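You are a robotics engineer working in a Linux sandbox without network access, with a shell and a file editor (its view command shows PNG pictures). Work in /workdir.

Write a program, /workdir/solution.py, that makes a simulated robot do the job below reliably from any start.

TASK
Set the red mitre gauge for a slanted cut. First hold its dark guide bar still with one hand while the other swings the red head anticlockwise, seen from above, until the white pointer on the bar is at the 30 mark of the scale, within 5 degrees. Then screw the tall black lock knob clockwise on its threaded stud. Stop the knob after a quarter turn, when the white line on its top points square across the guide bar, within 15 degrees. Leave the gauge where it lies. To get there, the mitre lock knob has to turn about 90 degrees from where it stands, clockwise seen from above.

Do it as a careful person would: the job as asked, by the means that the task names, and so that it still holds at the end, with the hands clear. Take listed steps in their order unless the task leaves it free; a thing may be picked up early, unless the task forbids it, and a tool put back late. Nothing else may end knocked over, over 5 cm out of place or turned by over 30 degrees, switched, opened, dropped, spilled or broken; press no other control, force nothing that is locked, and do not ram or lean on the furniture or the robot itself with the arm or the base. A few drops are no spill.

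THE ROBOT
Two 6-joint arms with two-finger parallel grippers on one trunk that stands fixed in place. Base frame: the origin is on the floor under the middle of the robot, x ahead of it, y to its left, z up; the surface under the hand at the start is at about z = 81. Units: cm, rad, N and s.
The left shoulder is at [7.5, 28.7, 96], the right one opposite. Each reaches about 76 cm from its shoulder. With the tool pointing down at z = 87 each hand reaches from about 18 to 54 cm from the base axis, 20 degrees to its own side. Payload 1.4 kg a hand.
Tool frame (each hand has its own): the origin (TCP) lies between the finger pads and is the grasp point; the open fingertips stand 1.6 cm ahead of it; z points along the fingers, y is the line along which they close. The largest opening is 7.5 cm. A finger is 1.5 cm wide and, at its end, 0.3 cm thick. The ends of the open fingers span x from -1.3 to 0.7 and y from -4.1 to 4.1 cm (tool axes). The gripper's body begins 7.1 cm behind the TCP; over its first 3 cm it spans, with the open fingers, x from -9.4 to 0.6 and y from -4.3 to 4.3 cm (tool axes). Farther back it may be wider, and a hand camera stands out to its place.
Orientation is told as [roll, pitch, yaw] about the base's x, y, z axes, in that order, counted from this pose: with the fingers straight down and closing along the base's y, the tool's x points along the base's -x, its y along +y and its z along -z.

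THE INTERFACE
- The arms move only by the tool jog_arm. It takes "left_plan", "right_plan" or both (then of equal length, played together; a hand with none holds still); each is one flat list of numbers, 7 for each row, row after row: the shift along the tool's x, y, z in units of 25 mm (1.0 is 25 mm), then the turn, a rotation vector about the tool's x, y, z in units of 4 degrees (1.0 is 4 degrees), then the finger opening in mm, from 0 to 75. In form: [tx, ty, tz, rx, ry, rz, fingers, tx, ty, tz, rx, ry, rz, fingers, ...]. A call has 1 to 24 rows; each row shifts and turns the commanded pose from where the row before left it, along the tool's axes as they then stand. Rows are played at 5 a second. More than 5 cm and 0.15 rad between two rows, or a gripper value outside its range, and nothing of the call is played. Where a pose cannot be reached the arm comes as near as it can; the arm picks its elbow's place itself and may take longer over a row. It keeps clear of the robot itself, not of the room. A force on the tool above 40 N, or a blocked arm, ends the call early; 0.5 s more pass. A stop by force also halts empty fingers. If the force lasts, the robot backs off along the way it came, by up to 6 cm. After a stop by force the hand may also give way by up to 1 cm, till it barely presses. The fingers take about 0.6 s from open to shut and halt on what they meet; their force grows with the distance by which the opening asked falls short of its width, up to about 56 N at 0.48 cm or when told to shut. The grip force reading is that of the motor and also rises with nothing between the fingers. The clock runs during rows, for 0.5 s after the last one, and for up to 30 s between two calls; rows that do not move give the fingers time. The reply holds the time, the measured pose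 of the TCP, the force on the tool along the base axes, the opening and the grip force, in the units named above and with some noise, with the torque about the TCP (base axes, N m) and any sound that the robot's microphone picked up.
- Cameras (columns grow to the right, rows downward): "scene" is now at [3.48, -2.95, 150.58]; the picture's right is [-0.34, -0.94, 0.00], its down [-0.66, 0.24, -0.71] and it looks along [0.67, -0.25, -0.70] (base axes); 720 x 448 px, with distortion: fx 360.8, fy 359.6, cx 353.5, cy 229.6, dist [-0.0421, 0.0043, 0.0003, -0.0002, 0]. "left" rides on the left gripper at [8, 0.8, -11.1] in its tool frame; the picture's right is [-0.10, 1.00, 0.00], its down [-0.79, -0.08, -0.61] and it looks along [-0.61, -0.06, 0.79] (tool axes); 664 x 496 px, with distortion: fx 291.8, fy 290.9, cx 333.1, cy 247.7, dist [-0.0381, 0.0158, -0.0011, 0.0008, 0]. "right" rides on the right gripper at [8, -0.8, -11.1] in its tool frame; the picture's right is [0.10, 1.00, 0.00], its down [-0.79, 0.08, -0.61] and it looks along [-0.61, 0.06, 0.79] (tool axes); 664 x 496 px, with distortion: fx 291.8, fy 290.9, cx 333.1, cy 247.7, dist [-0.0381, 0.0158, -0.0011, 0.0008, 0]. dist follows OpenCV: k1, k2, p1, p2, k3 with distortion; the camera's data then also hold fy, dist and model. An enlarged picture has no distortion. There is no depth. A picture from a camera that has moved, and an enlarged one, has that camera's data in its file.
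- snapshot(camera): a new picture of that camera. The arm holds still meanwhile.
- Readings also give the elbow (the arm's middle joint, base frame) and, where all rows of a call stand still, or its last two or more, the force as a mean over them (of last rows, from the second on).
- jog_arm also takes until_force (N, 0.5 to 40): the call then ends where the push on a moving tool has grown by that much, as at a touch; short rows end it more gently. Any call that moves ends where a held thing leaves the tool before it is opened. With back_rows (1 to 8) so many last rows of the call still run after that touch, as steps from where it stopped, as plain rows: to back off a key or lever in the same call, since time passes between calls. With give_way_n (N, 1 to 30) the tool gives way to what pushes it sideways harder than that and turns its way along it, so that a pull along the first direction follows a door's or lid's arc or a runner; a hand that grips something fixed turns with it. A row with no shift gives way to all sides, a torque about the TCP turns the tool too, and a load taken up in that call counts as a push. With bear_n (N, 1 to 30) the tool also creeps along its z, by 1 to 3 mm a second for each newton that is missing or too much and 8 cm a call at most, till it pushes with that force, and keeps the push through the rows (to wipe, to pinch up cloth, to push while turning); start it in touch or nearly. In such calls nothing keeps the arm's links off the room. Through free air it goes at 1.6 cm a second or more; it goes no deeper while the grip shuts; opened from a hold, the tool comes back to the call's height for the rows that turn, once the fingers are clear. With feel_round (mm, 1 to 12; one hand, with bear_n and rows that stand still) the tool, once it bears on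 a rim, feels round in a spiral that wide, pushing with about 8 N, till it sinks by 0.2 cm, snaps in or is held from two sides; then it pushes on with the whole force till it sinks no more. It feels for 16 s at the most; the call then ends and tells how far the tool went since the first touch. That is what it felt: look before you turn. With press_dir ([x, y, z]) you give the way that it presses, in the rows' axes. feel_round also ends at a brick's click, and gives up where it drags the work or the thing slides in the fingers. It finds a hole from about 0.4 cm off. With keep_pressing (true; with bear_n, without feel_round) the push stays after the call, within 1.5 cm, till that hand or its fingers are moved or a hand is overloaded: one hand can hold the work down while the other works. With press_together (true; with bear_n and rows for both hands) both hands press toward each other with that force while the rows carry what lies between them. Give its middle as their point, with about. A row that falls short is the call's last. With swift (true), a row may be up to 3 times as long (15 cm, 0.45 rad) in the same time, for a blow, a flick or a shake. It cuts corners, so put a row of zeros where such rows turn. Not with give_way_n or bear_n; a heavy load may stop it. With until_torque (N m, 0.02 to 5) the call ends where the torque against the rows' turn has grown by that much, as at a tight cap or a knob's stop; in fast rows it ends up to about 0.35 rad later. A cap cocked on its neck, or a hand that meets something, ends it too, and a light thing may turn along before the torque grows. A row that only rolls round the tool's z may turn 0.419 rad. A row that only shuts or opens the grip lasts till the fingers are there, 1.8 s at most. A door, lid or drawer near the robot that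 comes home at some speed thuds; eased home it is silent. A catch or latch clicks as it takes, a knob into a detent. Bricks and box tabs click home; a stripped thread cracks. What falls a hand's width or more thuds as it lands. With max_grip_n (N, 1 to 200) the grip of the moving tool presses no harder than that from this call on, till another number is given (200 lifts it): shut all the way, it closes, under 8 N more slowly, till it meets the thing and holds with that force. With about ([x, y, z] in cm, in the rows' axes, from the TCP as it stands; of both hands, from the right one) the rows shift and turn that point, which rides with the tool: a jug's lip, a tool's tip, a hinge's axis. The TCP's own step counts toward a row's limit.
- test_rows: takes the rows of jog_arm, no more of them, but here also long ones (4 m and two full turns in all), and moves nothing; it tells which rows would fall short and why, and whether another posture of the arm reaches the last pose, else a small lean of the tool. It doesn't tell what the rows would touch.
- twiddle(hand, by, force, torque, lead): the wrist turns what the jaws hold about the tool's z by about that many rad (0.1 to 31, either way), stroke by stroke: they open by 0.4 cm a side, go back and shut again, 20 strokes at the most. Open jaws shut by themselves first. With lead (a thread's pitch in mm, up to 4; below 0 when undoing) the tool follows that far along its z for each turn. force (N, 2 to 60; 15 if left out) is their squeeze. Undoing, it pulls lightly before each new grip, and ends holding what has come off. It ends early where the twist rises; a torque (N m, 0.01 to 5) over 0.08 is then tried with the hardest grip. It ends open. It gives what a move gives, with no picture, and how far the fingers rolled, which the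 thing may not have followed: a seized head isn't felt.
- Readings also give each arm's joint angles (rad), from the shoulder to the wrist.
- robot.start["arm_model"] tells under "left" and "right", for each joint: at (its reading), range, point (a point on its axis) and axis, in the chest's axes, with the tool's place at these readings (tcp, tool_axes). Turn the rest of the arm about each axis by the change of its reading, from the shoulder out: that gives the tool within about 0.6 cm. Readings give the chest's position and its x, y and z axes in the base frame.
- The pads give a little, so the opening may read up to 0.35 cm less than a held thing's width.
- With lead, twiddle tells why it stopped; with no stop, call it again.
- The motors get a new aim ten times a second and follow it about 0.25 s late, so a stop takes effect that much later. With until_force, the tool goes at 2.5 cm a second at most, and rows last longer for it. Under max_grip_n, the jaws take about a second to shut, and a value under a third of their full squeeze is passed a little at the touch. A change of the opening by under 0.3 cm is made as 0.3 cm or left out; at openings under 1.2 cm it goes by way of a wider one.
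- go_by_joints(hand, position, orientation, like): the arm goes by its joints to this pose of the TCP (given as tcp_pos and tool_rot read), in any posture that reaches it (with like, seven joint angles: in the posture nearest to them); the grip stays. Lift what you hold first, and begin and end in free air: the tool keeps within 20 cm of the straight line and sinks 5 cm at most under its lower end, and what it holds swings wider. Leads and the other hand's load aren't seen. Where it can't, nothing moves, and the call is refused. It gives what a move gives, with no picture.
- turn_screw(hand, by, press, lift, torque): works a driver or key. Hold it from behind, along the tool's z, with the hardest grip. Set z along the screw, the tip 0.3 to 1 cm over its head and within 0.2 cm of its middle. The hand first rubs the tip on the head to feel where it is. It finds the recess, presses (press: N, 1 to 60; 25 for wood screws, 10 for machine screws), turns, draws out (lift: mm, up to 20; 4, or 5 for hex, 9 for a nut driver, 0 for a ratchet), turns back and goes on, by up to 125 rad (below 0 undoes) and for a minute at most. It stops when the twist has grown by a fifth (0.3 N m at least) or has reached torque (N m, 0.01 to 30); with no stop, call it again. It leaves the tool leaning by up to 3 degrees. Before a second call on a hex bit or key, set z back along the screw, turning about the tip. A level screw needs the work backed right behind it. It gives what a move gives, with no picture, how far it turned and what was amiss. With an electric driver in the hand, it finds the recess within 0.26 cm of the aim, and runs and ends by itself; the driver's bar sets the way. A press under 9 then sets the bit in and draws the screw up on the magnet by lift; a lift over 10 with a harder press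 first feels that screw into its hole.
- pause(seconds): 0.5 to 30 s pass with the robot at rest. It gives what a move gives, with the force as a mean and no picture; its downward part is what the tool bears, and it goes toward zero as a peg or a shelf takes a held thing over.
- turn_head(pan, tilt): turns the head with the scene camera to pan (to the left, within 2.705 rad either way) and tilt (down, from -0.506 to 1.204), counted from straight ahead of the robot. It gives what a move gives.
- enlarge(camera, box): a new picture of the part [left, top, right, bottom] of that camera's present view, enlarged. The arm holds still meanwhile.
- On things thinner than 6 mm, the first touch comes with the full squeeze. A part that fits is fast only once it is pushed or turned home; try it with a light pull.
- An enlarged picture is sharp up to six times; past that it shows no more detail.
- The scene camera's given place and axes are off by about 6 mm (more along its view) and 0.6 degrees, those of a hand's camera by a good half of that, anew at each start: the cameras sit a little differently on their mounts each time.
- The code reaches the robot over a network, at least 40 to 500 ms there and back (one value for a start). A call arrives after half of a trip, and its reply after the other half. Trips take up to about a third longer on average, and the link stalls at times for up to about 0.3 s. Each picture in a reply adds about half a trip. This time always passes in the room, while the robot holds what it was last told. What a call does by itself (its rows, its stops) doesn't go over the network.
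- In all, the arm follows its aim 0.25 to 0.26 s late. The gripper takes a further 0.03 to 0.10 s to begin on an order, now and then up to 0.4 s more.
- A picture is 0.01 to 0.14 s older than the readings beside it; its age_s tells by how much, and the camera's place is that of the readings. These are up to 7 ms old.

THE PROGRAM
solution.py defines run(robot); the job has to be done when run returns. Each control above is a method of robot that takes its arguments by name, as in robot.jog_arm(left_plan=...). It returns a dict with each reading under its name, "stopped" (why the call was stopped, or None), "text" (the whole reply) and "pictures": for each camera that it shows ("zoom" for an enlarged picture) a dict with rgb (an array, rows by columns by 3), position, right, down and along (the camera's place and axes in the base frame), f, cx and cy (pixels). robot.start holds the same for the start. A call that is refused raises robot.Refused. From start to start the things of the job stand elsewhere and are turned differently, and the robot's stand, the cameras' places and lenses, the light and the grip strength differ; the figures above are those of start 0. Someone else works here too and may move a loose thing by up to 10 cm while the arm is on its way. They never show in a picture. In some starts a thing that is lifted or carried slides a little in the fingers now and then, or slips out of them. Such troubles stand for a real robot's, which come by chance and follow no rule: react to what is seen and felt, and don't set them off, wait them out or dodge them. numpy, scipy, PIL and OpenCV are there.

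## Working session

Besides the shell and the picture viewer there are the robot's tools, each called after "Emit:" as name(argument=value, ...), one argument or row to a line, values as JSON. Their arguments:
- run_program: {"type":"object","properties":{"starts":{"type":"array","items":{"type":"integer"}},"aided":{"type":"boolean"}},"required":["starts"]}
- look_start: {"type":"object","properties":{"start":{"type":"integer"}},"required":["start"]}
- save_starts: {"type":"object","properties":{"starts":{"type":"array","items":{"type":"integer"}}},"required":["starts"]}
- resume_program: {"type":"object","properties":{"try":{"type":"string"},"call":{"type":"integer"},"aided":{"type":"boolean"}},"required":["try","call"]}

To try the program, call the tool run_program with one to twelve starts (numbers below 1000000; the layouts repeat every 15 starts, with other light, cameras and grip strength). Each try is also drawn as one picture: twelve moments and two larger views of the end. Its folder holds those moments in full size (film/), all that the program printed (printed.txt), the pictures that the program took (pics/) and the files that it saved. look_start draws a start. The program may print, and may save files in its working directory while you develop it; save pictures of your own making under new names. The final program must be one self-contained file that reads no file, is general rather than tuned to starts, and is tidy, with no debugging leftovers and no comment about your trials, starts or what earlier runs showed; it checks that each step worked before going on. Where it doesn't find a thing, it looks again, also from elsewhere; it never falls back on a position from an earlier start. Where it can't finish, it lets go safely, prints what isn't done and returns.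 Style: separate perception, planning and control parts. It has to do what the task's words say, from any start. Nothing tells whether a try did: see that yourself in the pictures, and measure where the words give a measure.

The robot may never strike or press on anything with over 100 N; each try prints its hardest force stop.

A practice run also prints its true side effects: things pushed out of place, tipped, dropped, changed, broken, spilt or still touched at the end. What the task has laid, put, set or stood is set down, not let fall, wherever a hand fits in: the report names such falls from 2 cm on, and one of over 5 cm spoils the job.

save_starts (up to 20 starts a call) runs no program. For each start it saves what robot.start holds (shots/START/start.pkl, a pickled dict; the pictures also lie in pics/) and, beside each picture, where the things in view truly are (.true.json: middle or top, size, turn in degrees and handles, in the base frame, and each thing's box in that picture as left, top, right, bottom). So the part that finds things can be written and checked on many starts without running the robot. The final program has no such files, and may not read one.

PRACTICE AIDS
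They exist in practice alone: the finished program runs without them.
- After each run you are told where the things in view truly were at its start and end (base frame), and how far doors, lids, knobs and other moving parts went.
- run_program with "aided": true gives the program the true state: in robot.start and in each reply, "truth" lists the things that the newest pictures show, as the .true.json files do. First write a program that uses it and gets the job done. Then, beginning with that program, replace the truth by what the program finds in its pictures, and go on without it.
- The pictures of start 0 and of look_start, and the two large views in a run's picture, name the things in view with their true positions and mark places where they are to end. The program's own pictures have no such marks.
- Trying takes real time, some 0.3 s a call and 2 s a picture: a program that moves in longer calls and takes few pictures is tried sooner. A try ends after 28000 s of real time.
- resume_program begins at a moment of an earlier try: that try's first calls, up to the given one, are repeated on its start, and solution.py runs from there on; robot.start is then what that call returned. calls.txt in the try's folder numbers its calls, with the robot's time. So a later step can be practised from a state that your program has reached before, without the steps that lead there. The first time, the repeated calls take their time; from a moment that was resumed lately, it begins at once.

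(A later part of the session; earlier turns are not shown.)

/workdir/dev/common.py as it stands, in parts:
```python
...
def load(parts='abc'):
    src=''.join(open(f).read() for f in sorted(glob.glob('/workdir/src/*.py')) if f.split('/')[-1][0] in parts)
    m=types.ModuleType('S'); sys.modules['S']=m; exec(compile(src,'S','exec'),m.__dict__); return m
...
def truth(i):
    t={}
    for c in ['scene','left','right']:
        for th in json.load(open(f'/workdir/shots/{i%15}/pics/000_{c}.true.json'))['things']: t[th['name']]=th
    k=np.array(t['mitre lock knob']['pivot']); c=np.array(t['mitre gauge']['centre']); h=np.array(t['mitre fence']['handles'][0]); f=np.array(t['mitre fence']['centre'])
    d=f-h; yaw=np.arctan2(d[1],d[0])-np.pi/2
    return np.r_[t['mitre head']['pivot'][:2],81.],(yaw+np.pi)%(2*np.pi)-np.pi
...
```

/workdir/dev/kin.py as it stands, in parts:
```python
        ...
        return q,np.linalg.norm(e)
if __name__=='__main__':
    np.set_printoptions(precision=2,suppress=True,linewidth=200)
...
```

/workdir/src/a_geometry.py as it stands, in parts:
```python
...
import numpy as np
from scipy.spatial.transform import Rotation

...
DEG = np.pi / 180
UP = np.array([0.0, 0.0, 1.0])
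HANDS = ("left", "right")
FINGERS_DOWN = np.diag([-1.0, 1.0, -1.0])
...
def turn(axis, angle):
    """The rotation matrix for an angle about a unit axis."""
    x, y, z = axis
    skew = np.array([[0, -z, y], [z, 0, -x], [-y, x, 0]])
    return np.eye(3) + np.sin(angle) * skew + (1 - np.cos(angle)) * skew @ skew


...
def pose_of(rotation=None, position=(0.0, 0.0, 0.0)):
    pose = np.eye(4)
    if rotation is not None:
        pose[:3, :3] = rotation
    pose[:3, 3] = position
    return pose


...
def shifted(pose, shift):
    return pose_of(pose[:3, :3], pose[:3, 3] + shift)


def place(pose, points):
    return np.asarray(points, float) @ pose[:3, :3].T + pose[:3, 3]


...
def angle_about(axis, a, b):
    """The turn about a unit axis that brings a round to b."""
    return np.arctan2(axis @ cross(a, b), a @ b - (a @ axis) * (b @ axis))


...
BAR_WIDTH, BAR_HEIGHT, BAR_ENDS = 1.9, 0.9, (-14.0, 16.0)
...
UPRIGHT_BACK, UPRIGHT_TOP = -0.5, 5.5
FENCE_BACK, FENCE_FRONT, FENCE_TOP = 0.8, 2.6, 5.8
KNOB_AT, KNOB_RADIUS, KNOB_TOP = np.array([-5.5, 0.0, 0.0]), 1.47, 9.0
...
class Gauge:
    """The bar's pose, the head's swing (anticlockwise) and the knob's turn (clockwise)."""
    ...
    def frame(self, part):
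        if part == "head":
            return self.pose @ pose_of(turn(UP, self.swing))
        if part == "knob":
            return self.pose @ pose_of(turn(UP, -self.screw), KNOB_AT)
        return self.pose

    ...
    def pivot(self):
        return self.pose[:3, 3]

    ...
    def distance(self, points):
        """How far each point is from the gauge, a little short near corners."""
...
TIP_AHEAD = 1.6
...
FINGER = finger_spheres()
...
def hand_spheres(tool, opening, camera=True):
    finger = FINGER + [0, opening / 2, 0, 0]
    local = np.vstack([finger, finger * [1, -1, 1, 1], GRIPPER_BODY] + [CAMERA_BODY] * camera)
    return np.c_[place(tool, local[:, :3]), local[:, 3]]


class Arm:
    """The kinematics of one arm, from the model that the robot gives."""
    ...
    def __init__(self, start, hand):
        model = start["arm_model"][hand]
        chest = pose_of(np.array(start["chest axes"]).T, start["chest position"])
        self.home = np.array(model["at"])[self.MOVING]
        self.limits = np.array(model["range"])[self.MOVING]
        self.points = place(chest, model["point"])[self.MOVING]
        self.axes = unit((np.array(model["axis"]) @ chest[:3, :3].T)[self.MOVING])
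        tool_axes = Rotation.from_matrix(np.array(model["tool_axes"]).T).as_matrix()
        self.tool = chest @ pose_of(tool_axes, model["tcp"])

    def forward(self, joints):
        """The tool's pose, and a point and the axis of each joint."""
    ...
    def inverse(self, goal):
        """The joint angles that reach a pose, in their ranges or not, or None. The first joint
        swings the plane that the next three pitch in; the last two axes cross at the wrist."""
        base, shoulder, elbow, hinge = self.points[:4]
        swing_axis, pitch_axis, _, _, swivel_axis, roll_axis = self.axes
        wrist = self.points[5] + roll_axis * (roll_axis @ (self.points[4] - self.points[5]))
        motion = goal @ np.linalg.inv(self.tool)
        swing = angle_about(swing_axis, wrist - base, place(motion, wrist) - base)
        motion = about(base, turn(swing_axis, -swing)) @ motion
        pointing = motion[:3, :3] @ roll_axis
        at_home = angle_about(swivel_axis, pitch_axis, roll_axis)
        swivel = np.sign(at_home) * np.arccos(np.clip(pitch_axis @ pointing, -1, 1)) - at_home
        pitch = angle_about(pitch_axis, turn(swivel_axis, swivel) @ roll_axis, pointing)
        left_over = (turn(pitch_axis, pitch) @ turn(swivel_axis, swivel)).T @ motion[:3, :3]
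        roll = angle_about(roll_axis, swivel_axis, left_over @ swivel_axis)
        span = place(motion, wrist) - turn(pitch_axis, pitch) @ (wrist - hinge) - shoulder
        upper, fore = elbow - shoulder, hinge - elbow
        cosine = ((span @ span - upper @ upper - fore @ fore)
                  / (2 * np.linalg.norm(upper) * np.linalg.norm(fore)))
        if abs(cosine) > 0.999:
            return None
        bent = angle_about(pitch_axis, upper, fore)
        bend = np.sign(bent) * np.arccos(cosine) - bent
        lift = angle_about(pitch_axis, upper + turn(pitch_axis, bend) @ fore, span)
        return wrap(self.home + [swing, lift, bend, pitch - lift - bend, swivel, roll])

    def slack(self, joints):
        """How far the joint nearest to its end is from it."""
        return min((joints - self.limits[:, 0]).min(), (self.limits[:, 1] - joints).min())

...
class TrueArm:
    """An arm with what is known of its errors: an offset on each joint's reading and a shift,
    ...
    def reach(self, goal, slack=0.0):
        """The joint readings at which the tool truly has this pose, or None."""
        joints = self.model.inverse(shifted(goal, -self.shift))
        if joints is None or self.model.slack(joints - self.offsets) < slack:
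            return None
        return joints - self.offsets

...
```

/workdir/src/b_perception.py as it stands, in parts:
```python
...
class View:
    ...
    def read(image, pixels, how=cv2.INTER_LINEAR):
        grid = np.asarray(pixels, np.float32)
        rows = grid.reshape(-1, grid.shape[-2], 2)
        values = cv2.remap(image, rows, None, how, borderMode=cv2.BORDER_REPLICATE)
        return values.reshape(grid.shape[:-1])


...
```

```bash
cd /workdir && cat src/d_control.py; cat dev/exp1.py; cat dev/exp2.py; cat dev/common.py
```

```text
# ======================================================================================
# Control
# ======================================================================================

class Unfinished(Exception):
    """The job cannot go on."""


class Rig:
    """The robot with its newest readings, and moves in terms of where the tools truly are."""
    FAST, SLOW = (3.0, 0.12), (0.6, 0.04)   # cm and rad in one row

    def __init__(self, robot):
        self.robot, self.readings = robot, robot.start
        self.arms = {hand: TrueArm(robot.start, hand) for hand in HANDS}
        self.aims = {hand: self.read_pose(hand) for hand in HANDS}
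        self.grips = dict.fromkeys(HANDS, FULL_OPENING)
        self.mounts = {hand: np.linalg.inv(self.read_pose(hand)) @ camera_pose(robot.start["pictures"][hand])
                       for hand in HANDS}

    def call(self, name, **arguments):
        reply = getattr(self.robot, name)(**arguments)
        if "left_tcp_pos" in reply:
            self.readings = reply
        return reply

    def read_pose(self, hand):
        rotation = Rotation.from_euler("xyz", self.readings[hand + "_tool_rot"]).as_matrix()
        return pose_of(rotation @ FINGERS_DOWN, self.readings[hand + "_tcp_pos"])

    def joints(self, hand):
        read = np.array(self.readings[hand + "_joint angles"])[Arm.MOVING]
        solved = self.arms[hand].model.inverse(self.read_pose(hand))
        return solved if solved is not None and np.abs(solved - read).max() < 0.1 else read

    def tool(self, hand):
        return self.arms[hand].tool(self.joints(hand))

    def gap(self, hand):
        return self.readings[hand + "_finger_gap"]

    def spheres(self, hand):
        return self.arms[hand].spheres(self.joints(hand), self.gap(hand))

    def play(self, hand, aims, **options):
        """Send poses as rows. Returns why the arm was stopped, or None."""
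        for first in range(0, len(aims), 24):
            plan = []
            for aim in aims[first:first + 24]:
                step = np.linalg.inv(self.aims[hand]) @ aim
                plan += [*(step[:3, 3] / 2.5), *(to_rotvec(step[:3, :3]) / (4 * DEG)), 10 * self.grips[hand]]
                self.aims[hand] = aim
            reply = self.call("jog_arm", **{hand + "_plan": [round(float(x), 5) for x in plan]}, **options)
            if reply["stopped"]:
                self.aims[hand] = self.read_pose(hand)
                return reply["stopped"]
        return None

    def rows_through(self, hand, waypoints, pace):
        """Poses that lead through joint angles, evenly in the joints and within the pace."""
        model = self.arms[hand].model
        joints = model.inverse(self.aims[hand])
        joints = self.joints(hand) if joints is None else joints
        aims = []
        for goal in waypoints:
            poses = [model.forward(q)[0] for q in np.linspace(joints, goal, 9)]
            steps = [np.linalg.inv(a) @ b for a, b in zip(poses, poses[1:])]
            longest = max(max(np.linalg.norm(step[:3, 3]) / pace[0],
                              np.linalg.norm(to_rotvec(step[:3, :3])) / pace[1]) for step in steps)
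            count = max(1, int(np.ceil(8 * longest)))
            aims += [model.forward(q)[0] for q in np.linspace(joints, goal, count + 1)[1:]]
            joints = goal
        return aims

    def follow(self, hand, waypoints, pace, **options):
        return self.play(hand, self.rows_through(hand, waypoints, pace), **options)

    def set_grip(self, hand, opening, **options):
        self.grips[hand] = opening
        self.play(hand, [self.aims[hand]] * 3, **options)
        return self.gap(hand)


import pickle
np.set_printoptions(precision=2,suppress=True,linewidth=200)
def run(robot):
    rig=Rig(robot); s=robot.start
    def show(n,h):
        r=rig.readings; lag=rig.read_pose(h)[:3,3]-rig.aims[h][:3,3]; lr=np.degrees(to_rotvec(rig.read_pose(h)[:3,:3]@rig.aims[h][:3,:3].T))
        print(n,h[0],r['stopped'],'lag',lag,lr.round(1),'F',r[h+'_ft_force'],'T',r[h+'_wrist_torque'],'gap',r[h+'_finger_gap'],r[h+'_grip_force'],[k for k in r if 'sound' in k or 'hear' in k])
    def go(h,P,pace=Rig.FAST,**o):
        Ps=P if isinstance(P,list) else [P]
        return rig.follow(h,[rig.arms[h].reach(p) for p in Ps],pace,**o)
    def line(h,P,pace=Rig.SLOW,**o):
        T=rig.tool(h); d=P[:3,3]-T[:3,3]; n=max(1,int(np.linalg.norm(d)/1.5))
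        return go(h,[shifted(P,-d*(1-k/n)) for k in range(1,n+1)],pace,**o)
    park={h:pose_of(turn(UP,sg*0.3)@turn([0,1,0],-0.5)@FINGERS_DOWN,[30,sg*38,104]) for h,sg in zip(HANDS,(1,-1))}
    for h in HANDS:
        go(h,park[h]); show('park',h)
        m=true_mount([s['pictures'][h],robot.snapshot(camera=h)['pictures'][h]],rig.mounts[h]); print('mount',m[:3,3]-rig.mounts[h][:3,3]); rig.mounts[h]=m
        print('fk-read',rig.arms[h].model.forward(np.array(rig.readings[h+'_joint angles'])[Arm.MOVING])[0][:3,3]-rig.read_pose(h)[:3,3])
    rig.call('turn_head',pan=0.,tilt=0.98)
    v=View(robot.snapshot(camera='scene')['pictures']['scene']); H=search_heads(v); g=Gauge(pose_of(turn(UP,H[0][2]),H[0][1]))
    def scene(g,tag):
        u=v.project(g.pivot+2*UP); w=16*v.focal[0]/v.depth(g.pivot)
        z=View(robot.enlarge(camera='scene',box=[u[0]-w,u[1]-w,u[0]+w,u[1]+w])['pictures']['zoom'])
        for h in HANDS: z.hide(rig.spheres(h),1.0)
        best=max((refine(z,replace(g,swing=g.swing+d*DEG),g.pivot,[5,5,.8,.01,.01,.3,.3]) for d in (-8,0,8)),key=lambda f:f.matched if f else 0); k=read_knob(z,best.gauge)
        g=Gauge(pose_of(turn(UP,best.gauge.yaw),best.gauge.pivot),best.gauge.swing,g.screw if k is None else k)
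        print(tag,g.pivot,np.degrees([g.yaw,g.swing,g.screw]),k is not None,best.matched,best.on_bar,round(best.share,2)); return g
    g=scene(g,'first')
    def handlook(h,g):
        T=rig.tool(h); z=View(robot.snapshot(camera=h)['pictures'][h],T@rig.mounts[h]); z.hide(hand_spheres(T,rig.gap(h),False)[:-4],0.2)
        o='left' if h=='right' else 'right'; z.hide(rig.spheres(o),1.0)
        sc,p2,y2=rough_head(z,g.pivot,3.6,g.yaw+g.swing+np.arange(-8,9,2)*DEG)
        m=about(g.pivot,turn(UP,y2-g.yaw-g.swing)); c=T[:3,3]
        fs=[refine(z,g,c,[2,2,2,.08,.08,.1,.01],first=f) for f in (None,np.r_[place(m,c)-c+p2-g.pivot,0,0,y2-g.yaw-g.swing,0])]
        f=max(fs,key=lambda f:f.matched if f else 0)
        seen=g.pose@np.linalg.inv(f.gauge.pose)@T
        rig.arms[h].learn(rig.joints(h),seen,f.covariance[:6,:6]+np.diag([.05]*3+[.003]*3)**2)
        print('look',h,seen[:3,3]-T[:3,3],np.degrees(to_rotvec(seen[:3,:3]@T[:3,:3].T)),f.matched,round(f.share,2),np.sqrt(np.diag(f.covariance))[:3])
    def pinch(h,frame,yaw,at):
        c=[frame@pose_of(turn(UP,yaw+k)@FINGERS_DOWN,at) for k in (0,np.pi)]
        return max(c,key=lambda P:-abs(rig.arms[h].reach(P,-9)[5]))
    H,W='left','right'
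    P=pinch(H,g.pose,0,[13,0,1.7])
    go(H,shifted(P,13*UP)); handlook(H,g); rig.grips[H]=4.5; line(H,shifted(P,4*UP),Rig.FAST); handlook(H,g); line(H,shifted(P,1*UP)); show('above',H)
    for d in (0.5,0,-0.3,-0.6,-0.9):
        line(H,shifted(P,d*UP)); show(f'down {d} z={rig.tool(H)[2,3]-g.pivot[2]-1.6:.2f}',H)
    rig.set_grip(H,0); show('shut',H); g=scene(g,'held')
    P=pinch(W,g.frame('head'),np.pi/2,[1.05,7.2,4.6])
    go(W,shifted(P,10*UP)); handlook(W,g); rig.grips[W]=6; line(W,shifted(P,4*UP),Rig.FAST); handlook(W,g); line(W,P); show('at',W)
    rig.set_grip(W,0); show('shut',W)
    for k in range(6):
        go(W,about(g.pivot,turn(UP,(k+1)*5*DEG))@P,Rig.SLOW); show(f'swing{k}',W); show('     ',H)
    rig.set_grip(W,6); line(W,shifted(rig.tool(W),10*UP),Rig.FAST); go(W,park[W])
    g=scene(replace(g,swing=25*DEG),'swung')
    c=[g.frame('knob')@pose_of(turn(UP,(22.5+45*k)*DEG)@FINGERS_DOWN,[0,0,8.0]) for k in range(8)]
    P=min(c,key=lambda P:abs(rig.arms[W].reach(P,-9)[5]+0.8))
    rig.grips[W]=5.5; go(W,shifted(P,8*UP)); handlook(W,g); line(W,shifted(P,3.5*UP),Rig.FAST); handlook(W,g); line(W,P); show('at',W)
    rig.set_grip(W,0); show('shut',W); kn=place(g.pose,KNOB_AT)
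    for k in range(6):
        go(W,about(kn,turn(UP,-(k+1)*15*DEG))@P,Rig.SLOW); show(f'screw{k}',W); show('     ',H)
    rig.set_grip(W,5.5); line(W,shifted(rig.tool(W),8*UP),Rig.FAST); go(W,park[W])
    g=scene(g,'screwed')
    rig.set_grip(H,4.5); line(H,shifted(rig.tool(H),12*UP),Rig.FAST); go(H,park[H]); g=scene(g,'end')
import pickle
np.set_printoptions(precision=2,suppress=True,linewidth=200)
def clear(a,b):
    d=np.linalg.norm(a[:,None,:3]-b[None,:,:3],axis=2)-a[:,None,3]-b[None,:,3]; i,j=np.unravel_index(d.argmin(),d.shape); return round(d.min(),2),int(i-len(a)),int(j-len(b))
def run(robot):
    s=robot.start; print([k for k in s], s.get('text'))
    r=robot.pause(seconds=0.5)
    s0=pickle.load(open('/workdir/shots/13/start.pkl','rb'))
    class Fake: pass
    f=Fake(); f.start=s0; rig=Rig(f); rig.robot=robot; rig.readings=r; rig.aims={h:rig.read_pose(h) for h in HANDS}; rig.grips={'left':0,'right':6}
    print(rig.read_pose('left'),rig.read_pose('right'),clear(rig.spheres('left'),rig.spheres('right')))
    T=rig.read_pose('right')
    for d in ([0,0,-1],[-1,1,0],[0,1,0],[1,1,0],[-1,0,0]):
        t=robot.test_rows(right_plan=[*(T[:3,:3].T@unit(np.array(d,float))*0.2),0,0,0,60]*24); print(d,t['text'])
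    for k in range(4):
        rig.play('right',[shifted(rig.aims['right'],[0,0.8*j,-0.3*j]) for j in (1,2,3)])
        print({k:v for k,v in rig.readings.items() if not k.startswith(('left_','right_','chest','text','head'))},rig.read_pose('right')[:3,3]-rig.aims['right'][:3,3],clear(rig.spheres('left'),rig.spheres('right')))
        rig.aims['right']=rig.read_pose('right')
    print(rig.readings['text'][-400:])
import sys,glob,pickle,json,types
def load(parts='abc'):
    src=''.join(open(f).read() for f in sorted(glob.glob('/workdir/src/*.py')) if f.split('/')[-1][0] in parts)
    m=types.ModuleType('S'); sys.modules['S']=m; exec(compile(src,'S','exec'),m.__dict__); return m
import numpy as np,cv2
np.set_printoptions(precision=2,suppress=True,linewidth=200)
def pic(path):
    p=json.load(open(path[:-4]+'.json')); p['rgb']=cv2.imread(path)[:,:,::-1].copy(); return p
def truth(i):
    t={}
    for c in ['scene','left','right']:
        for th in json.load(open(f'/workdir/shots/{i%15}/pics/000_{c}.true.json'))['things']: t[th['name']]=th
    k=np.array(t['mitre lock knob']['pivot']); c=np.array(t['mitre gauge']['centre']); h=np.array(t['mitre fence']['handles'][0]); f=np.array(t['mitre fence']['centre'])
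    d=f-h; yaw=np.arctan2(d[1],d[0])-np.pi/2
    return np.r_[t['mitre head']['pivot'][:2],81.],(yaw+np.pi)%(2*np.pi)-np.pi
def draw(S,p,view,g,s=1):
    im=(255*(np.asarray(p['rgb'])[:,:,::-1]/255)**.8).astype(np.uint8)
    im[view.hidden>0]=im[view.hidden>0]*0.6+np.array([60,0,0])
    im=cv2.resize(im,None,fx=s,fy=s,interpolation=cv2.INTER_CUBIC)
    if g is None: return im
    ch,px,n,b,a,sc=S.visible_edges(view,g)
    if len(ch)==0: return im
    off,st=S.match_edges(view,px,n,b,a,sc,0.15)
    for q,o,t,c in zip(px,off,st,sc):
        ok=abs(o)<max(.08*c,1.3) and t>.35
        cv2.circle(im,(int((q[0]+.5)*s),int((q[1]+.5)*s)),1,(0,255,0) if ok else (255,0,255),-1)
    return im
def sheet(ims,cols,path):
    h=max(i.shape[0] for i in ims); w=max(i.shape[1] for i in ims); R=(len(ims)+cols-1)//cols
    W=np.zeros((R*h,cols*w,3),np.uint8)
    for k,i in enumerate(ims): W[k//cols*h:k//cols*h+i.shape[0],k%cols*w:k%cols*w+i.shape[1]]=i
    cv2.imwrite(path,W)
```

```bash
cd /workdir && ls runs/007_start13 runs/007_start13/film runs/007_start13/pics; cat runs/007_start13/printed.txt; cat runs/007_start13/calls.txt | cut -c1-150; cat runs/008_start13/printed.txt | cut -c1-600; nproc; free -g
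```

```text
runs/007_start13:
calls.txt
film
film.png
pics
printed.txt
solution.py

runs/007_start13/film:
00_0s.png
01_6s.png
02_9s.png
03_16s.png
04_22s.png
05_27s.png
06_39s.png
07_45s.png
08_50s.png
09_56s.png
10_63s.png
11_64s.png

runs/007_start13/pics:
000_left.json
000_left.png
000_right.json
000_right.png
000_scene.json
000_scene.png
002_left.json
002_left.png
005_right.json
005_right.png
007_scene.json
007_scene.png
008_zoom.json
008_zoom.png
011_left.json
011_left.png
013_left.json
013_left.png
023_zoom.json
023_zoom.png
025_right.json
025_right.png
028_right.json
028_right.png
045_zoom.json
045_zoom.png
048_right.json
048_right.png
park l None lag [ 0.1   0.03 -0.18] [-0.2  0.2  0.1] F [3.3, 1.5, 3.2] T [-0.07, 0.08, 0.0] gap 7.51 0.1 []
mount [-0.01  0.11 -0.55]
fk-read [ 0.02 -0.03  0.02]
park r None lag [-0.1   0.02 -0.03] [ 0.2  0.3 -0.3] F [-0.9, 1.6, -0.3] T [0.06, 0.06, -0.03] gap 7.51 0.0 []
mount [ 0.38  0.15 -0.49]
fk-read [-0.    0.01  0.03]
first [ 36.76 -13.75  80.38] [129.36   0.13  -2.  ] True 464 118 0.85
look left [ 0.16  0.14 -0.63] [2.42 1.22 1.92] 328 0.83 [0.09 0.07 0.1 ]
look left [ 0.1   0.1  -0.02] [0.4  0.06 0.16] 182 0.76 [0.06 0.05 0.22]
above l None lag [ 0.22 -0.07  0.54] [-0.7 -0.5  0.2] F [-0.3, 0.7, 2.9] T [0.05, 0.02, 0.02] gap 4.49 0.1 []
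down 0.5 z=1.12 l None lag [ 0.17 -0.11  0.53] [-0.6 -0.5  0.1] F [0.8, 0.9, 2.0] T [0.03, -0.01, -0.02] gap 4.49 0.0 []
down 0 z=0.63 l None lag [ 0.22 -0.14  0.54] [-0.7 -0.5  0.2] F [0.1, -0.3, 1.5] T [0.04, 0.02, 0.02] gap 4.49 0.1 []
down -0.3 z=0.42 l None lag [ 0.22 -0.15  0.63] [-0.7 -0.5  0.1] F [0.2, 0.4, 0.9] T [0.07, -0.01, 0.0] gap 4.49 0.1 []
down -0.6 z=0.21 l None lag [ 0.26 -0.08  0.72] [-0.6 -0.5  0.2] F [2.7, -4.4, 2.7] T [0.09, -0.05, 0.05] gap 4.49 0.0 []
down -0.9 z=0.18 l None lag [ 0.21 -0.11  0.99] [-0.6 -0.5  0.2] F [1.0, -0.8, 4.2] T [0.12, -0.03, 0.02] gap 4.49 0.0 []
shut l None lag [ 0.2  -0.1   0.99] [-0.4 -0.4  0.1] F [-1.5, 3.4, 3.2] T [-0.12, 0.01, -0.06] gap 1.87 50.5 []
held [ 36.91 -13.78  80.3 ] [128.86   0.26  -2.  ] False 180 34 0.84
look right [-0.16 -1.   -0.25] [-0.75 -0.14  2.57] 248 0.77 [0.16 0.16 0.19]
look right [-0.12  0.02 -0.23] [ 0.46 -0.54 -0.56] 263 0.75 [0.16 0.12 0.17]
at r None lag [ 3.1  -6.83  4.63] [  3.9  -7.5 -15.6] F [0.3, -1.0, 1.3] T [0.02, 0.03, 0.06] gap 5.98 0.0 []
shut r None lag [ 3.   -6.78  4.42] [  3.6  -7.3 -15.3] F [-2.5, -1.5, 0.9] T [0.03, 0.0, 0.04] gap 0.0 39.0 []
swing0 r None lag [ 2.9  -6.67  4.41] [  3.7  -7.5 -16. ] F [1.1, 0.6, 1.4] T [-0.01, 0.09, -0.06] gap 0.0 39.4 []
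      l None lag [ 0.2  -0.1   0.99] [-0.4 -0.4  0.1] F [-0.8, 1.8, 3.5] T [-0.07, 0.03, -0.04] gap 1.87 50.6 []
swing1 r None lag [ 2.67 -6.66  4.37] [  3.6  -7.3 -15.9] F [-0.5, 0.4, 0.4] T [0.0, -0.01, -0.02] gap 0.0 38.8 []
      l None lag [ 0.2  -0.1   0.99] [-0.4 -0.4  0.1] F [-0.6, 1.7, 3.5] T [-0.14, -0.01, -0.07] gap 1.87 50.7 []
swing2 r None lag [ 2.53 -6.89  4.4 ] [  3.6  -7.3 -15.9] F [0.3, 0.4, 1.1] T [0.0, 0.0, -0.07] gap 0.0 39.7 []
      l None lag [ 0.2  -0.1   0.99] [-0.4 -0.4  0.1] F [-0.9, 2.1, 4.6] T [-0.06, 0.01, -0.02] gap 1.87 51.5 []
swing3 r None lag [ 2.39 -6.94  4.41] [  3.5  -7.4 -15.9] F [0.4, 1.2, 0.5] T [0.01, 0.03, -0.09] gap 0.0 38.9 []
      l None lag [ 0.2  -0.1   0.99] [-0.4 -0.4  0.1] F [0.1, 1.9, 3.2] T [-0.09, 0.09, -0.11] gap 1.87 51.1 []
swing4 r None lag [ 2.17 -7.08  4.43] [  3.6  -7.4 -15.8] F [-0.8, 0.5, 0.7] T [0.01, 0.03, -0.06] gap 0.0 39.3 []
      l None lag [ 0.2  -0.1   0.99] [-0.4 -0.4  0.1] F [-0.9, 0.9, 3.8] T [-0.05, 0.01, -0.04] gap 1.87 51.4 []
swing5 r None lag [ 2.01 -7.26  4.46] [  3.5  -7.3 -15.7] F [-1.7, 1.4, 0.4] T [-0.05, 0.06, -0.03] gap 0.0 39.1 []
      l None lag [ 0.2  -0.1   0.99] [-0.4 -0.5 -0. ] F [-1.4, 2.8, 4.2] T [-0.08, -0.04, -0.05] gap 1.87 51.1 []
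swung [ 36.59 -13.65  80.81] [129.14  15.64  -2.  ] False 75 44 0.33
look right [2.78 1.44 0.63] [-0.15 -1.59 14.46] 212 0.53 [0.36 0.27 0.14]
Traceback (most recent call last):
  File "solution.py", line 756, in run
    rig.grips[W]=5.5; go(W,shifted(P,8*UP)); handlook(W,g); line(W,shifted(P,3.5*UP),Rig.FAST); handlook(W,g); line(W,P); show('at',W)
                                                            ~~~~^^^^^^^^^^^^^^^^^^^^^^^^^^^^^^
  File "solution.py", line 712, in line
    return go(h,[shifted(P,-d*(1-k/n)) for k in range(1,n+1)],pace,**o)
  File "solution.py", line 709, in go
    return rig.follow(h,[rig.arms[h].reach(p) for p in Ps],pace,**o)
           ~~~~~~~~~~^^^^^^^^^^^^^^^^^^^^^^^^^^^^^^^^^^^^^^^^^^^^^^^
  File "solution.py", line 692, in follow
    return self.play(hand, self.rows_through(hand, waypoints, pace), **options)
                           ~~~~~~~~~~~~~~~~~^^^^^^^^^^^^^^^^^^^^^^^
  File "solution.py", line 682, in rows_through
    poses = [model.forward(q)[0] for q in np.linspace(joints, goal, 9)]
                                          ~~~~~~~~~~~^^^^^^^^^^^^^^^^^
TypeError: unsupported operand type(s) for -: 'NoneType' and 'float'
1 3.9 s jog_arm
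2 4.2 s snapshot
3 6.4 s jog_arm
4 6.6 s snapshot
5 8.7 s turn_head
6 8.9 s snapshot
7 10.9 s enlarge
8 16.1 s jog_arm
9 16.3 s snapshot
10 18.5 s jog_arm
11 18.7 s snapshot
12 20.8 s jog_arm
13 21.7 s jog_arm
14 22.8 s jog_arm
15 23.7 s jog_arm
16 24.6 s jog_arm
17 25.6 s jog_arm
18 27.4 s jog_arm
19 27.6 s enlarge
20 30.4 s jog_arm
21 30.6 s snapshot
22 33.1 s jog_arm
23 33.4 s snapshot
24 39.3 s jog_arm
25 41.5 s jog_arm
26 43.5 s jog_arm
27 44.8 s jog_arm
28 46.2 s jog_arm
29 47.6 s jog_arm
30 48.9 s jog_arm
31 50.3 s jog_arm
32 51.7 s jog_arm
33 53.4 s jog_arm
34 56.0 s jog_arm
35 59.0 s jog_arm
36 59.3 s enlarge
37 63.2 s jog_arm
38 63.5 s snapshot
['stopped', 'text', 'time', 'left_tcp_pos', 'left_tool_rot', 'left_ft_force', 'left_wrist_torque', 'left_finger_gap', 'left_grip_force', 'left_joint angles', 'left_elbow', 'right_tcp_pos', 'right_tool_rot', 'right_ft_force', 'right_wrist_torque', 'right_finger_gap', 'right_grip_force', 'right_joint angles', 'right_elbow', "right joints allow a turn about the tool's z of", 'chest position', 'chest axes', 'head pan, tilt', 'pictures', 'arm_model'] time: 39.3
left_tcp_pos: [28.67, -4.37, 82.86]
left_tool_rot: [-0.01, -0.06, -0.918]
left_ft_force: [-0.6, 2.8, 3.3]
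left_wrist_torque: [-0.09, 0.0, -0.03]
left_finger_gap: 1.87
left_grip_force: 51.2
left_joint angles: [0.979, 0.761, 0.0, 1.374, 0.948, 1.564, 0.059]
left_elbow: [17.3, 13.21, 115.13]
right_tcp_pos: [33.67, -25.89, 92.53]
right_tool_rot: [0.0, -0.145, 0.37]
right_ft_force: [1.5, -0.1, 3.2]
right_wrist_torque: [0.01, 0.04, 0.02]
right_finger_gap: 5.98
right_grip_force: 0.1
right_joint angles: [0.162, 0.084, 0.0, 1.943, 0.976, 1.541, -0.206]
right_elbow: [10.09, -29.3, 122.31]
right joints allow a turn about the tool's z of: [2.443, -0.349]
chest position: [-0.0, -0.01, 96.0]
chest axes: [[1.0, 0.0, 0.0], [0.0, 1.0, 0.0], [0.0, 0.0, 1.0]]
head pan, tilt: [0.0, 0.981]
[[-0.61  0.79  0.03 28.67]
 [ 0.79  0.61 -0.05 -4.37]
 [-0.06 -0.01 -1.   82.86]
 [ 0.    0.    0.    1.  ]] [[ -0.92  -0.36   0.13  33.67]
 [ -0.36   0.93   0.05 -25.89]
 [ -0.14   0.    -0.99  92.52]
 [  0.     0.     0.     1.  ]] (np.float64(2.36), -1, -60)
[0, 0, -1] every row is in reach
[-1, 1, 0] right hand would fall short: row 8, 9, 10, 11, 12, 13, 14, 15, 16, 17, 18, 19, 20, 21, 22, 23, 24 (row 8: the arm would meet the other arm; short by 0.5 cm and 0.0 rad; no clear posture reaches the last pose from here; it does with the tool turned by [0.471, -0.209, 0.052] rad about the base axes)
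[0, 1, 0] right hand would fall short: row 7, 8, 9, 10, 11, 12, 13, 14, 15, 16, 17, 18, 19, 20, 21, 22, 23, 24 (row 7: the arm would meet the other arm; short by 0.4 cm and 0.0 rad; no clear posture reaches the last pose from here)
[1, 1, 0] right hand would fall short: row 20, 21, 22, 23, 24 (row 20: the arm would meet the other arm; short by 0.4 cm and 0.0 rad; another posture of the arm reaches the last pose)
[-1, 0, 0] every row is in reach
{'stopped': None, 'time': 43.2, "right joints allow a turn about the tool's z of": [1.92, -0.175], 'pictures': {}} [ 0.09  0.02 -0.02] (np.float64(0.54), -1, -60)
{'stopped': None, 'time': 44.3, 'right hand out of reach, approached as far as the arm can': 'row 2 (row 2: the arm would meet the other arm; short by 0.8 cm and 0.0 rad)', "right joints allow a turn about the tool's z of": [1.745, 0.0], 'pictures': {}} [-0.03 -1.58  0.57] (np.float64(0.04), -1, -60)
{'stopped': None, 'time': 45.3, 'right hand out of reach, approached as far as the arm can': 'row 1 (row 1: the arm would meet the other arm; short by 0.9 cm and 0.0 rad)', "right joints allow a turn about the tool's z of": [1.745, 0.0], 'pictures': {}} [ 0.  -2.4  0.9] (np.float64(0.04), -1, -60)
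{'stopped': None, 'time': 46.2, 'right hand out of reach, approached as far as the arm can': 'row 1 (row 1: the arm would meet the other arm; short by 0.8 cm and 0.0 rad)', "right joints allow a turn about the tool's z of": [1.745, 0.0], 'pictures': {}} [-0.01 -2.4   0.89] (np.float64(0.04), -1, -60)
22, 0.0, 1.951, 0.925, 1.553, -0.103]
right_elbow: [10.99, -28.61, 122.2]
right hand out of reach, approached as far as the arm can: row 1 (row 1: the arm would meet the other arm; short by 0.8 cm and 0.0 rad)
right joints allow a turn about the tool's z of: [1.745, 0.0]
chest position: [-0.0, -0.01, 96.0]
chest axes: [[1.0, 0.0, 0.0], [0.0, 1.0, 0.0], [0.0, 0.0, 1.0]]
head pan, tilt: [0.0, 0.981]
2
               total        used        free      shared  buff/cache   available
Mem:               3           0           3           0           0           3
Swap:              0           0           0
```

View /workdir/start0/pics/000_scene.png

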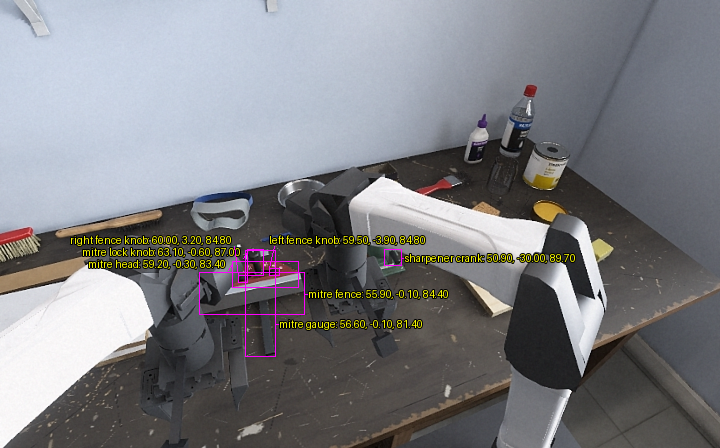

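View /workdir/runs/007_start13/film.png

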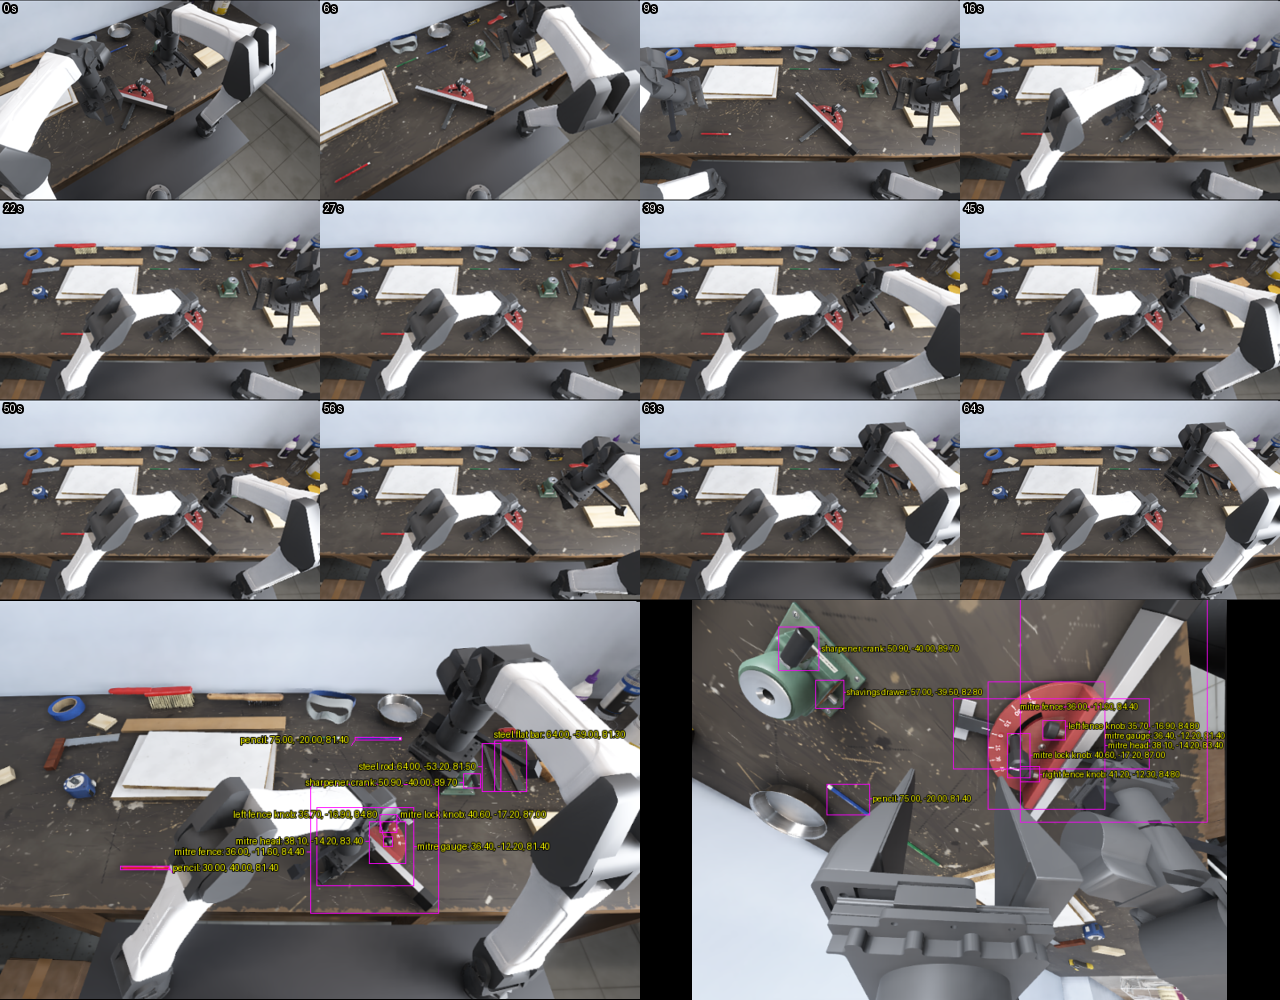

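View /workdir/runs/007_start13/pics/008_zoom.png

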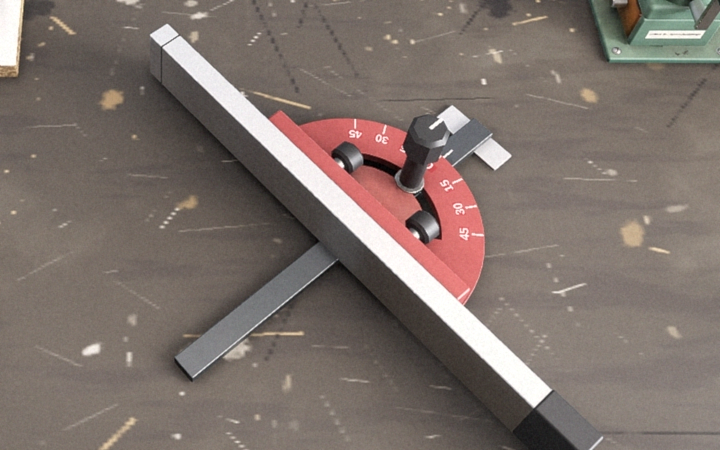

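```bash
cd /workdir && cat > dev/t7.py <<'E'
import sys; sys.path.insert(0,'/workdir/dev')
from common import *
S=load('ab')
s=pickle.load(open('/workdir/shots/13/start.pkl','rb'))
for h in S.HANDS:
    a=S.Arm(s,h); print(h,a.home,a.limits.T,a.points,a.axes,a.tool,sep='\n')
for i in range(15):
    t={}
    for c in ['scene','left','right']:
        for th in json.load(open(f'/workdir/shots/{i}/pics/000_{c}.true.json'))['things']: t[th['name']]=th
    print(i,{k:(v.get('centre') or v.get('top') or v.get('middle'),v.get('size')) for k,v in t.items() if 'mitre' not in k and 'fence' not in k})
E
python dev/t7.py
```

```text
left
[0.87 0.51 1.11 1.51 1.56 0.87]
[[-2.58 -1.54  0.03 -1.54  0.03 -2.06]
 [ 3.02  2.06  3.05  1.54  3.11  2.06]]
[[  6.01  29.99  91.91]
 [  7.3   28.46  96.  ]
 [ 15.6   18.6  119.04]
 [ 31.56  -0.34 123.84]
 [ 34.14  -3.4  116.47]
 [ 31.59  -0.42 112.91]]
[[ 0.    0.   -1.  ]
 [ 0.76  0.64  0.  ]
 [ 0.76  0.64  0.  ]
 [ 0.76  0.64  0.  ]
 [ 0.64 -0.76  0.01]
 [ 0.    0.01  1.  ]]
[[-1.    0.   -0.   27.18]
 [ 0.    1.   -0.01 -0.55]
 [ 0.   -0.01 -1.   99.82]
 [ 0.    0.    0.    1.  ]]
right
[ 0.09 -0.01  1.78  1.38  1.57  0.09]
[[-2.58 -1.54  0.03 -1.54  0.03 -2.06]
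 [ 3.02  2.06  3.05  1.54  3.11  2.06]]
[[  5.99 -30.01  91.91]
 [  7.98 -29.82  96.  ]
 [  7.6  -29.86 122.4 ]
 [ 32.68 -27.52 123.63]
 [ 36.63 -27.15 116.24]
 [ 32.7  -27.5  112.7 ]]
[[ 0.    0.    1.  ]
 [-0.09  1.    0.  ]
 [-0.09  1.    0.  ]
 [-0.09  1.    0.  ]
 [-1.   -0.09 -0.  ]
 [ 0.    0.01 -1.  ]]
[[ -1.     0.     0.    28.32]
 [  0.     1.     0.01 -27.42]
 [ -0.     0.01  -1.    99.59]
 [  0.     0.     0.     1.  ]]
0 {'sharpener crank': ([50.9, -30.0, 89.7], None), 'shavings drawer': ([57.0, -29.5, 82.8], None), 'pencil': ([30.0, 50.0, 81.4], [15.0, 0.8, 0.7])}
1 {'sharpener crank': ([50.9, -30.0, 89.7], None), 'shavings drawer': ([57.0, -29.5, 82.8], None), 'pencil': ([30.0, 50.0, 81.4], [15.0, 0.8, 0.7])}
2 {'sharpener crank': ([50.9, -30.0, 89.7], None), 'shavings drawer': ([57.0, -29.5, 82.8], None), 'pencil': ([30.0, 50.0, 81.4], [15.0, 0.8, 0.7])}
3 {'sharpener crank': ([50.9, -35.0, 89.7], None)}
4 {'pencil': ([30.0, 30.0, 81.4], [15.0, 0.8, 0.7]), 'sharpener crank': ([50.9, -50.0, 89.7], None), 'shavings drawer': ([57.0, -49.5, 82.8], None), 'blue tape hook': ([51.4, 54.9, 82.8], None), 'small white panel': ([63.5, 24.0, 83.4], [40.0, 22.0, 1.6]), 'large white panel': ([63.0, 25.0, 81.8], [45.0, 25.0, 1.6]), 'blue tape lock': ([54.9, 54.1, 82.8], None), 'blue tape measure': ([54.5, 57.7, 83.0], [7.4, 7.5, 4.0]), 'short pine board': ([40.0, -80.0, 81.9], [26.0, 12.0, 1.8]), 'steel rod': ([64.0, -63.2, 81.5], [20.0, 1.0, 1.0])}
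5 {'pencil': ([30.0, 40.0, 81.4], [15.0, 0.8, 0.7]), 'sharpener crank': ([50.9, -40.0, 89.7], None), 'shavings drawer': ([57.0, -39.5, 82.8], None), 'small white panel': ([63.5, 34.0, 83.4], [40.0, 22.0, 1.6]), 'large white panel': ([63.0, 35.0, 81.8], [45.0, 25.0, 1.6])}
6 {'pencil': ([35.0, 50.0, 81.4], [15.0, 0.8, 0.7]), 'sharpener crank': ([55.9, -30.0, 89.7], None), 'small white panel': ([68.5, 44.0, 83.4], [40.0, 22.0, 1.6]), 'large white panel': ([68.0, 45.0, 81.8], [45.0, 25.0, 1.6])}
7 {'sharpener crank': ([50.9, -30.0, 89.7], None), 'shavings drawer': ([57.0, -29.5, 82.8], None), 'pencil': ([30.0, 50.0, 81.4], [15.0, 0.8, 0.7])}
8 {'sharpener crank': ([50.9, -40.0, 89.7], None), 'shavings drawer': ([57.0, -39.5, 82.8], None), 'pencil': ([30.0, 40.0, 81.4], [15.0, 0.8, 0.7])}
9 {'sharpener crank': ([55.9, -35.0, 89.7], None), 'shavings drawer': ([62.0, -34.5, 82.8], None)}
10 {'sharpener crank': ([50.9, -30.0, 89.7], None), 'shavings drawer': ([57.0, -29.5, 82.8], None), 'pencil': ([30.0, 50.0, 81.4], [15.0, 0.8, 0.7])}
11 {'sharpener crank': ([60.9, -30.0, 89.7], None), 'pencil': ([40.0, 50.0, 81.4], [15.0, 0.8, 0.7]), 'shavings drawer': ([67.0, -29.5, 82.8], None)}
12 {'sharpener crank': ([50.9, -40.0, 89.7], None), 'shavings drawer': ([57.0, -39.5, 82.8], None), 'pencil': ([30.0, 40.0, 81.4], [15.0, 0.8, 0.7])}
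13 {'sharpener crank': ([50.9, -40.0, 89.7], None), 'shavings drawer': ([57.0, -39.5, 82.8], None), 'pencil': ([30.0, 40.0, 81.4], [15.0, 0.8, 0.7])}
14 {'pencil': ([35.0, 30.0, 81.4], [15.0, 0.8, 0.7]), 'sharpener crank': ([55.9, -50.0, 89.7], None)}
```

```bash
cd /workdir && cat > src/c_planning.py <<'E'
# ======================================================================================
# Planning
# ======================================================================================

HOVER = 8.0          # how far back from a grasp a hand starts and ends
ARM_GAP = 2.5        # the least room between the two arms
JOINT_SLACK = 0.1    # the least way that a joint keeps from its ends


@dataclass(frozen=True, eq=False)
class Grasp:
    """A pinch on a part of the gauge, told in that part's frame."""
    part: str
    pose: np.ndarray
    way_out: np.ndarray
    opening: float
    cost: float

    def at(self, gauge, back=0.0):
        return gauge.frame(self.part) @ shifted(self.pose, back * self.way_out)


def pinches(part, spot, yaws, leans, opening, width, cost=0.0):
    """Pinches whose fingertips reach down to a spot. They may pitch freely about the line that
    they close along, but lean only a little across it."""
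    for yaw, lean, pitch in product(yaws, leans, np.arange(-0.45, 1.21, 0.15)):
        upright = turn(UP, yaw) @ turn([1, 0, 0], lean)
        pose = pose_of(upright @ turn([0, 1, 0], -pitch) @ FINGERS_DOWN)
        fingers = hand_spheres(pose, width)[:2 * len(FINGER)]
        pad = place(pose, [0, 0, TIP_AHEAD - 0.8])
        pose[:3, 3] = np.subtract(spot, [pad[0], pad[1], (fingers[:, 2] - fingers[:, 3]).min()])
        for slant in {0.0, max(pitch, 0.0).round(2)}:
            way_out = upright @ turn([0, 1, 0], -slant) @ UP
            yield Grasp(part, pose, way_out, opening, cost + pitch ** 2 + 25 * lean ** 2 + 0.2 * slant)


def grasps_on(part):
    if part == "bar":
        spots = [(x, 0, 0) for x in (14.3, 12.5, 10.5)]
        return [grasp for spot in spots
                for grasp in pinches(part, spot, (0, np.pi), np.arange(-3, 4) * 0.1, 4.6, BAR_WIDTH)]
    if part == "head":
        middle, width = (UPRIGHT_BACK + FENCE_FRONT) / 2, FENCE_FRONT - UPRIGHT_BACK
        return [grasp for y in (7.4, -7.4)
                for grasp in pinches(part, (middle, y, 3.4), (np.pi / 2, -np.pi / 2), np.arange(-3, 4) * 0.1, 5.6, width)]
    flats = (22.5 + 45 * np.arange(8)) * DEG
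    return list(pinches(part, (0, 0, 6.7), flats, np.arange(-1, 2) * 0.1, 5.4, 2 * KNOB_RADIUS))


def room_between(spheres, others):
    return (cdist(spheres[:, :3], others[:, :3]) - spheres[:, 3:] - others[:, 3]).min()


def between(start, end, share):
    return replace(start, swing=start.swing + share * (end.swing - start.swing),
                   screw=start.screw + share * (end.screw - start.screw))


@dataclass(frozen=True, eq=False)
class Job:
    """One hand's part in a step: its grasp, and the room that it takes up."""
    hand: str
    grasp: Grasp
    spheres: np.ndarray
    cost: float


def job_for(hand, arm, grasp, start, end):
    """Check a grasp on the way in, through the stroke and on the way out. None if it won't do."""
    stages = [(start, 0.0), (start, HOVER), (start, HOVER / 2), (start, 2.0)]
    if grasp.part != "bar":
        stages += [(end, 0.0), (end, HOVER), (between(start, end, 0.5), 0.0), (end, HOVER / 2), (end, 2.0)]
    postures = []
    for gauge, back in stages:
        postures.append(arm.reach(grasp.at(gauge, back), JOINT_SLACK))
        if postures[-1] is None:
            return None
    taken, tightest = [], np.inf
    for (gauge, back), joints in zip(stages, postures):
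        spheres = arm.spheres(joints, grasp.opening)
        room = gauge.distance(spheres[:, :3]) - spheres[:, 3]
        bulk = spheres[:, 3] > 1.2
        above = spheres[bulk, 2] - spheres[bulk, 3] - gauge.pivot[2]
        tightest = min(tightest, room[bulk].min(), above.min())
        if room.min() < 0.5 or tightest < 1.0:
            return None
        if back == 0 or grasp.part != "bar":
            taken.append(spheres)
    slack = min(arm.model.slack(joints) for joints in postures)
    cost = grasp.cost + 20 * max(0.35 - slack, 0) ** 2 + 0.4 * max(2.5 - tightest, 0) ** 2
    return Job(hand, grasp, np.vstack(taken), cost)


def plan_step(arms, start, end, part):
    """The cheapest pair of jobs, one hand holding the bar and the other turning the part."""
    best, best_cost = None, np.inf
    for holder, worker in (HANDS, HANDS[::-1]):
        holds, works = (sorted(filter(None, (job_for(hand, arms[hand], grasp, start, goal) for grasp in GRASPS[name])),
                               key=lambda job: job.cost)
                        for hand, name, goal in ((holder, "bar", start), (worker, part, end)))
        for hold, work in product(holds, works):
            if hold.cost + work.cost < best_cost:
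                room = room_between(hold.spheres, work.spheres)
                cost = hold.cost + work.cost + 0.15 * max(6 - room, 0) ** 2
                if room > ARM_GAP and cost < best_cost:
                    best, best_cost = (hold, work), cost
    return best, best_cost


GRASPS = {part: grasps_on(part) for part in ("bar", "head", "knob")}
E
python - <<'E'
import re
p='/workdir/src/a_geometry.py'; s=open(p).read()
s=s.replace("from scipy.spatial.transform import Rotation","from scipy.spatial.distance import cdist\nfrom scipy.spatial.transform import Rotation")
s=s.replace('''        """How far the joint nearest to its end is from it."""
        return min((joints - self.limits[:, 0]).min(), (self.limits[:, 1] - joints).min())''','''        """How far the joint nearest to its end is from it. A nearly straight elbow counts too."""
        bent = abs(self.bent + joints[2] - self.home[2])
        return min((joints - self.limits[:, 0]).min(), (self.limits[:, 1] - joints).min(), bent - 0.4)''')
s=s.replace('''        self.tool = chest @ pose_of(tool_axes, model["tcp"])
''','''        self.tool = chest @ pose_of(tool_axes, model["tcp"])
        self.bent = angle_about(self.axes[2], *np.diff(self.points[1:4], axis=0))
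''')
s=s.replace('''        bent = angle_about(pitch_axis, upper, fore)
        bend = np.sign(bent) * np.arccos(cosine) - bent''','''        bend = np.sign(self.bent) * np.arccos(cosine) - self.bent''')
open(p,'w').write(s)
E
cat > dev/t8.py <<'E'
import sys,time; sys.path.insert(0,'/workdir/dev')
from common import *
S=load('abc')
from dataclasses import replace
s=pickle.load(open('/workdir/shots/13/start.pkl','rb'))
arms={h:S.TrueArm(s,h) for h in S.HANDS}
print({k:len(v) for k,v in S.GRASPS.items()},len(S.FINGER),arms['left'].model.bent,arms['left'].model.home)
def desc(j):
    R=j.grasp.pose[:3,:3]; lean=np.arcsin(R[2,1]); pitch=-np.arctan2(R[2,0],-R[2,2]); yaw=np.degrees(np.arctan2(-R[0,1],R[1,1]))
    return f"{j.hand[0]} at{j.grasp.pose[:3,3].round(1)} yaw{yaw:.0f} p{pitch:.2f} l{lean:.2f} sl{np.arccos(j.grasp.way_out[2]):.2f} c{j.cost:.2f}"
if __name__=='__main__':
  for i in range(15):
    p,y=truth(i); g=S.Gauge(S.pose_of(S.turn(S.UP,y),p)); print(i,p,np.degrees(y).round())
    g1=replace(g,swing=30*S.DEG)
    for part,a,b in (('head',g,g1),('knob',g1,replace(g1,screw=90*S.DEG)),('knob',g1,replace(g1,screw=45*S.DEG))):
        t=time.time(); r,c=S.plan_step(arms,a,b,part)
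        print('   ',part,round(c,2),*( [desc(r[0]),'|',desc(r[1]),'room',round(S.room_between(r[0].spheres,r[1].spheres),1)] if r else []),f'{time.time()-t:.1f}s')
E
python dev/t8.py
```

```text
Traceback (most recent call last):
  File "/workdir/dev/t8.py", line 3, in <module>
    S=load('abc')
  File "/workdir/dev/common.py", line 4, in load
    m=types.ModuleType('S'); sys.modules['S']=m; exec(compile(src,'S','exec'),m.__dict__); return m
                                                 ~~~~^^^^^^^^^^^^^^^^^^^^^^^^^^^^^^^^^^^^
  File "S", line 728, in <module>
  File "S", line 659, in grasps_on
  File "S", line 650, in pinches
AttributeError: 'float' object has no attribute 'round'
```

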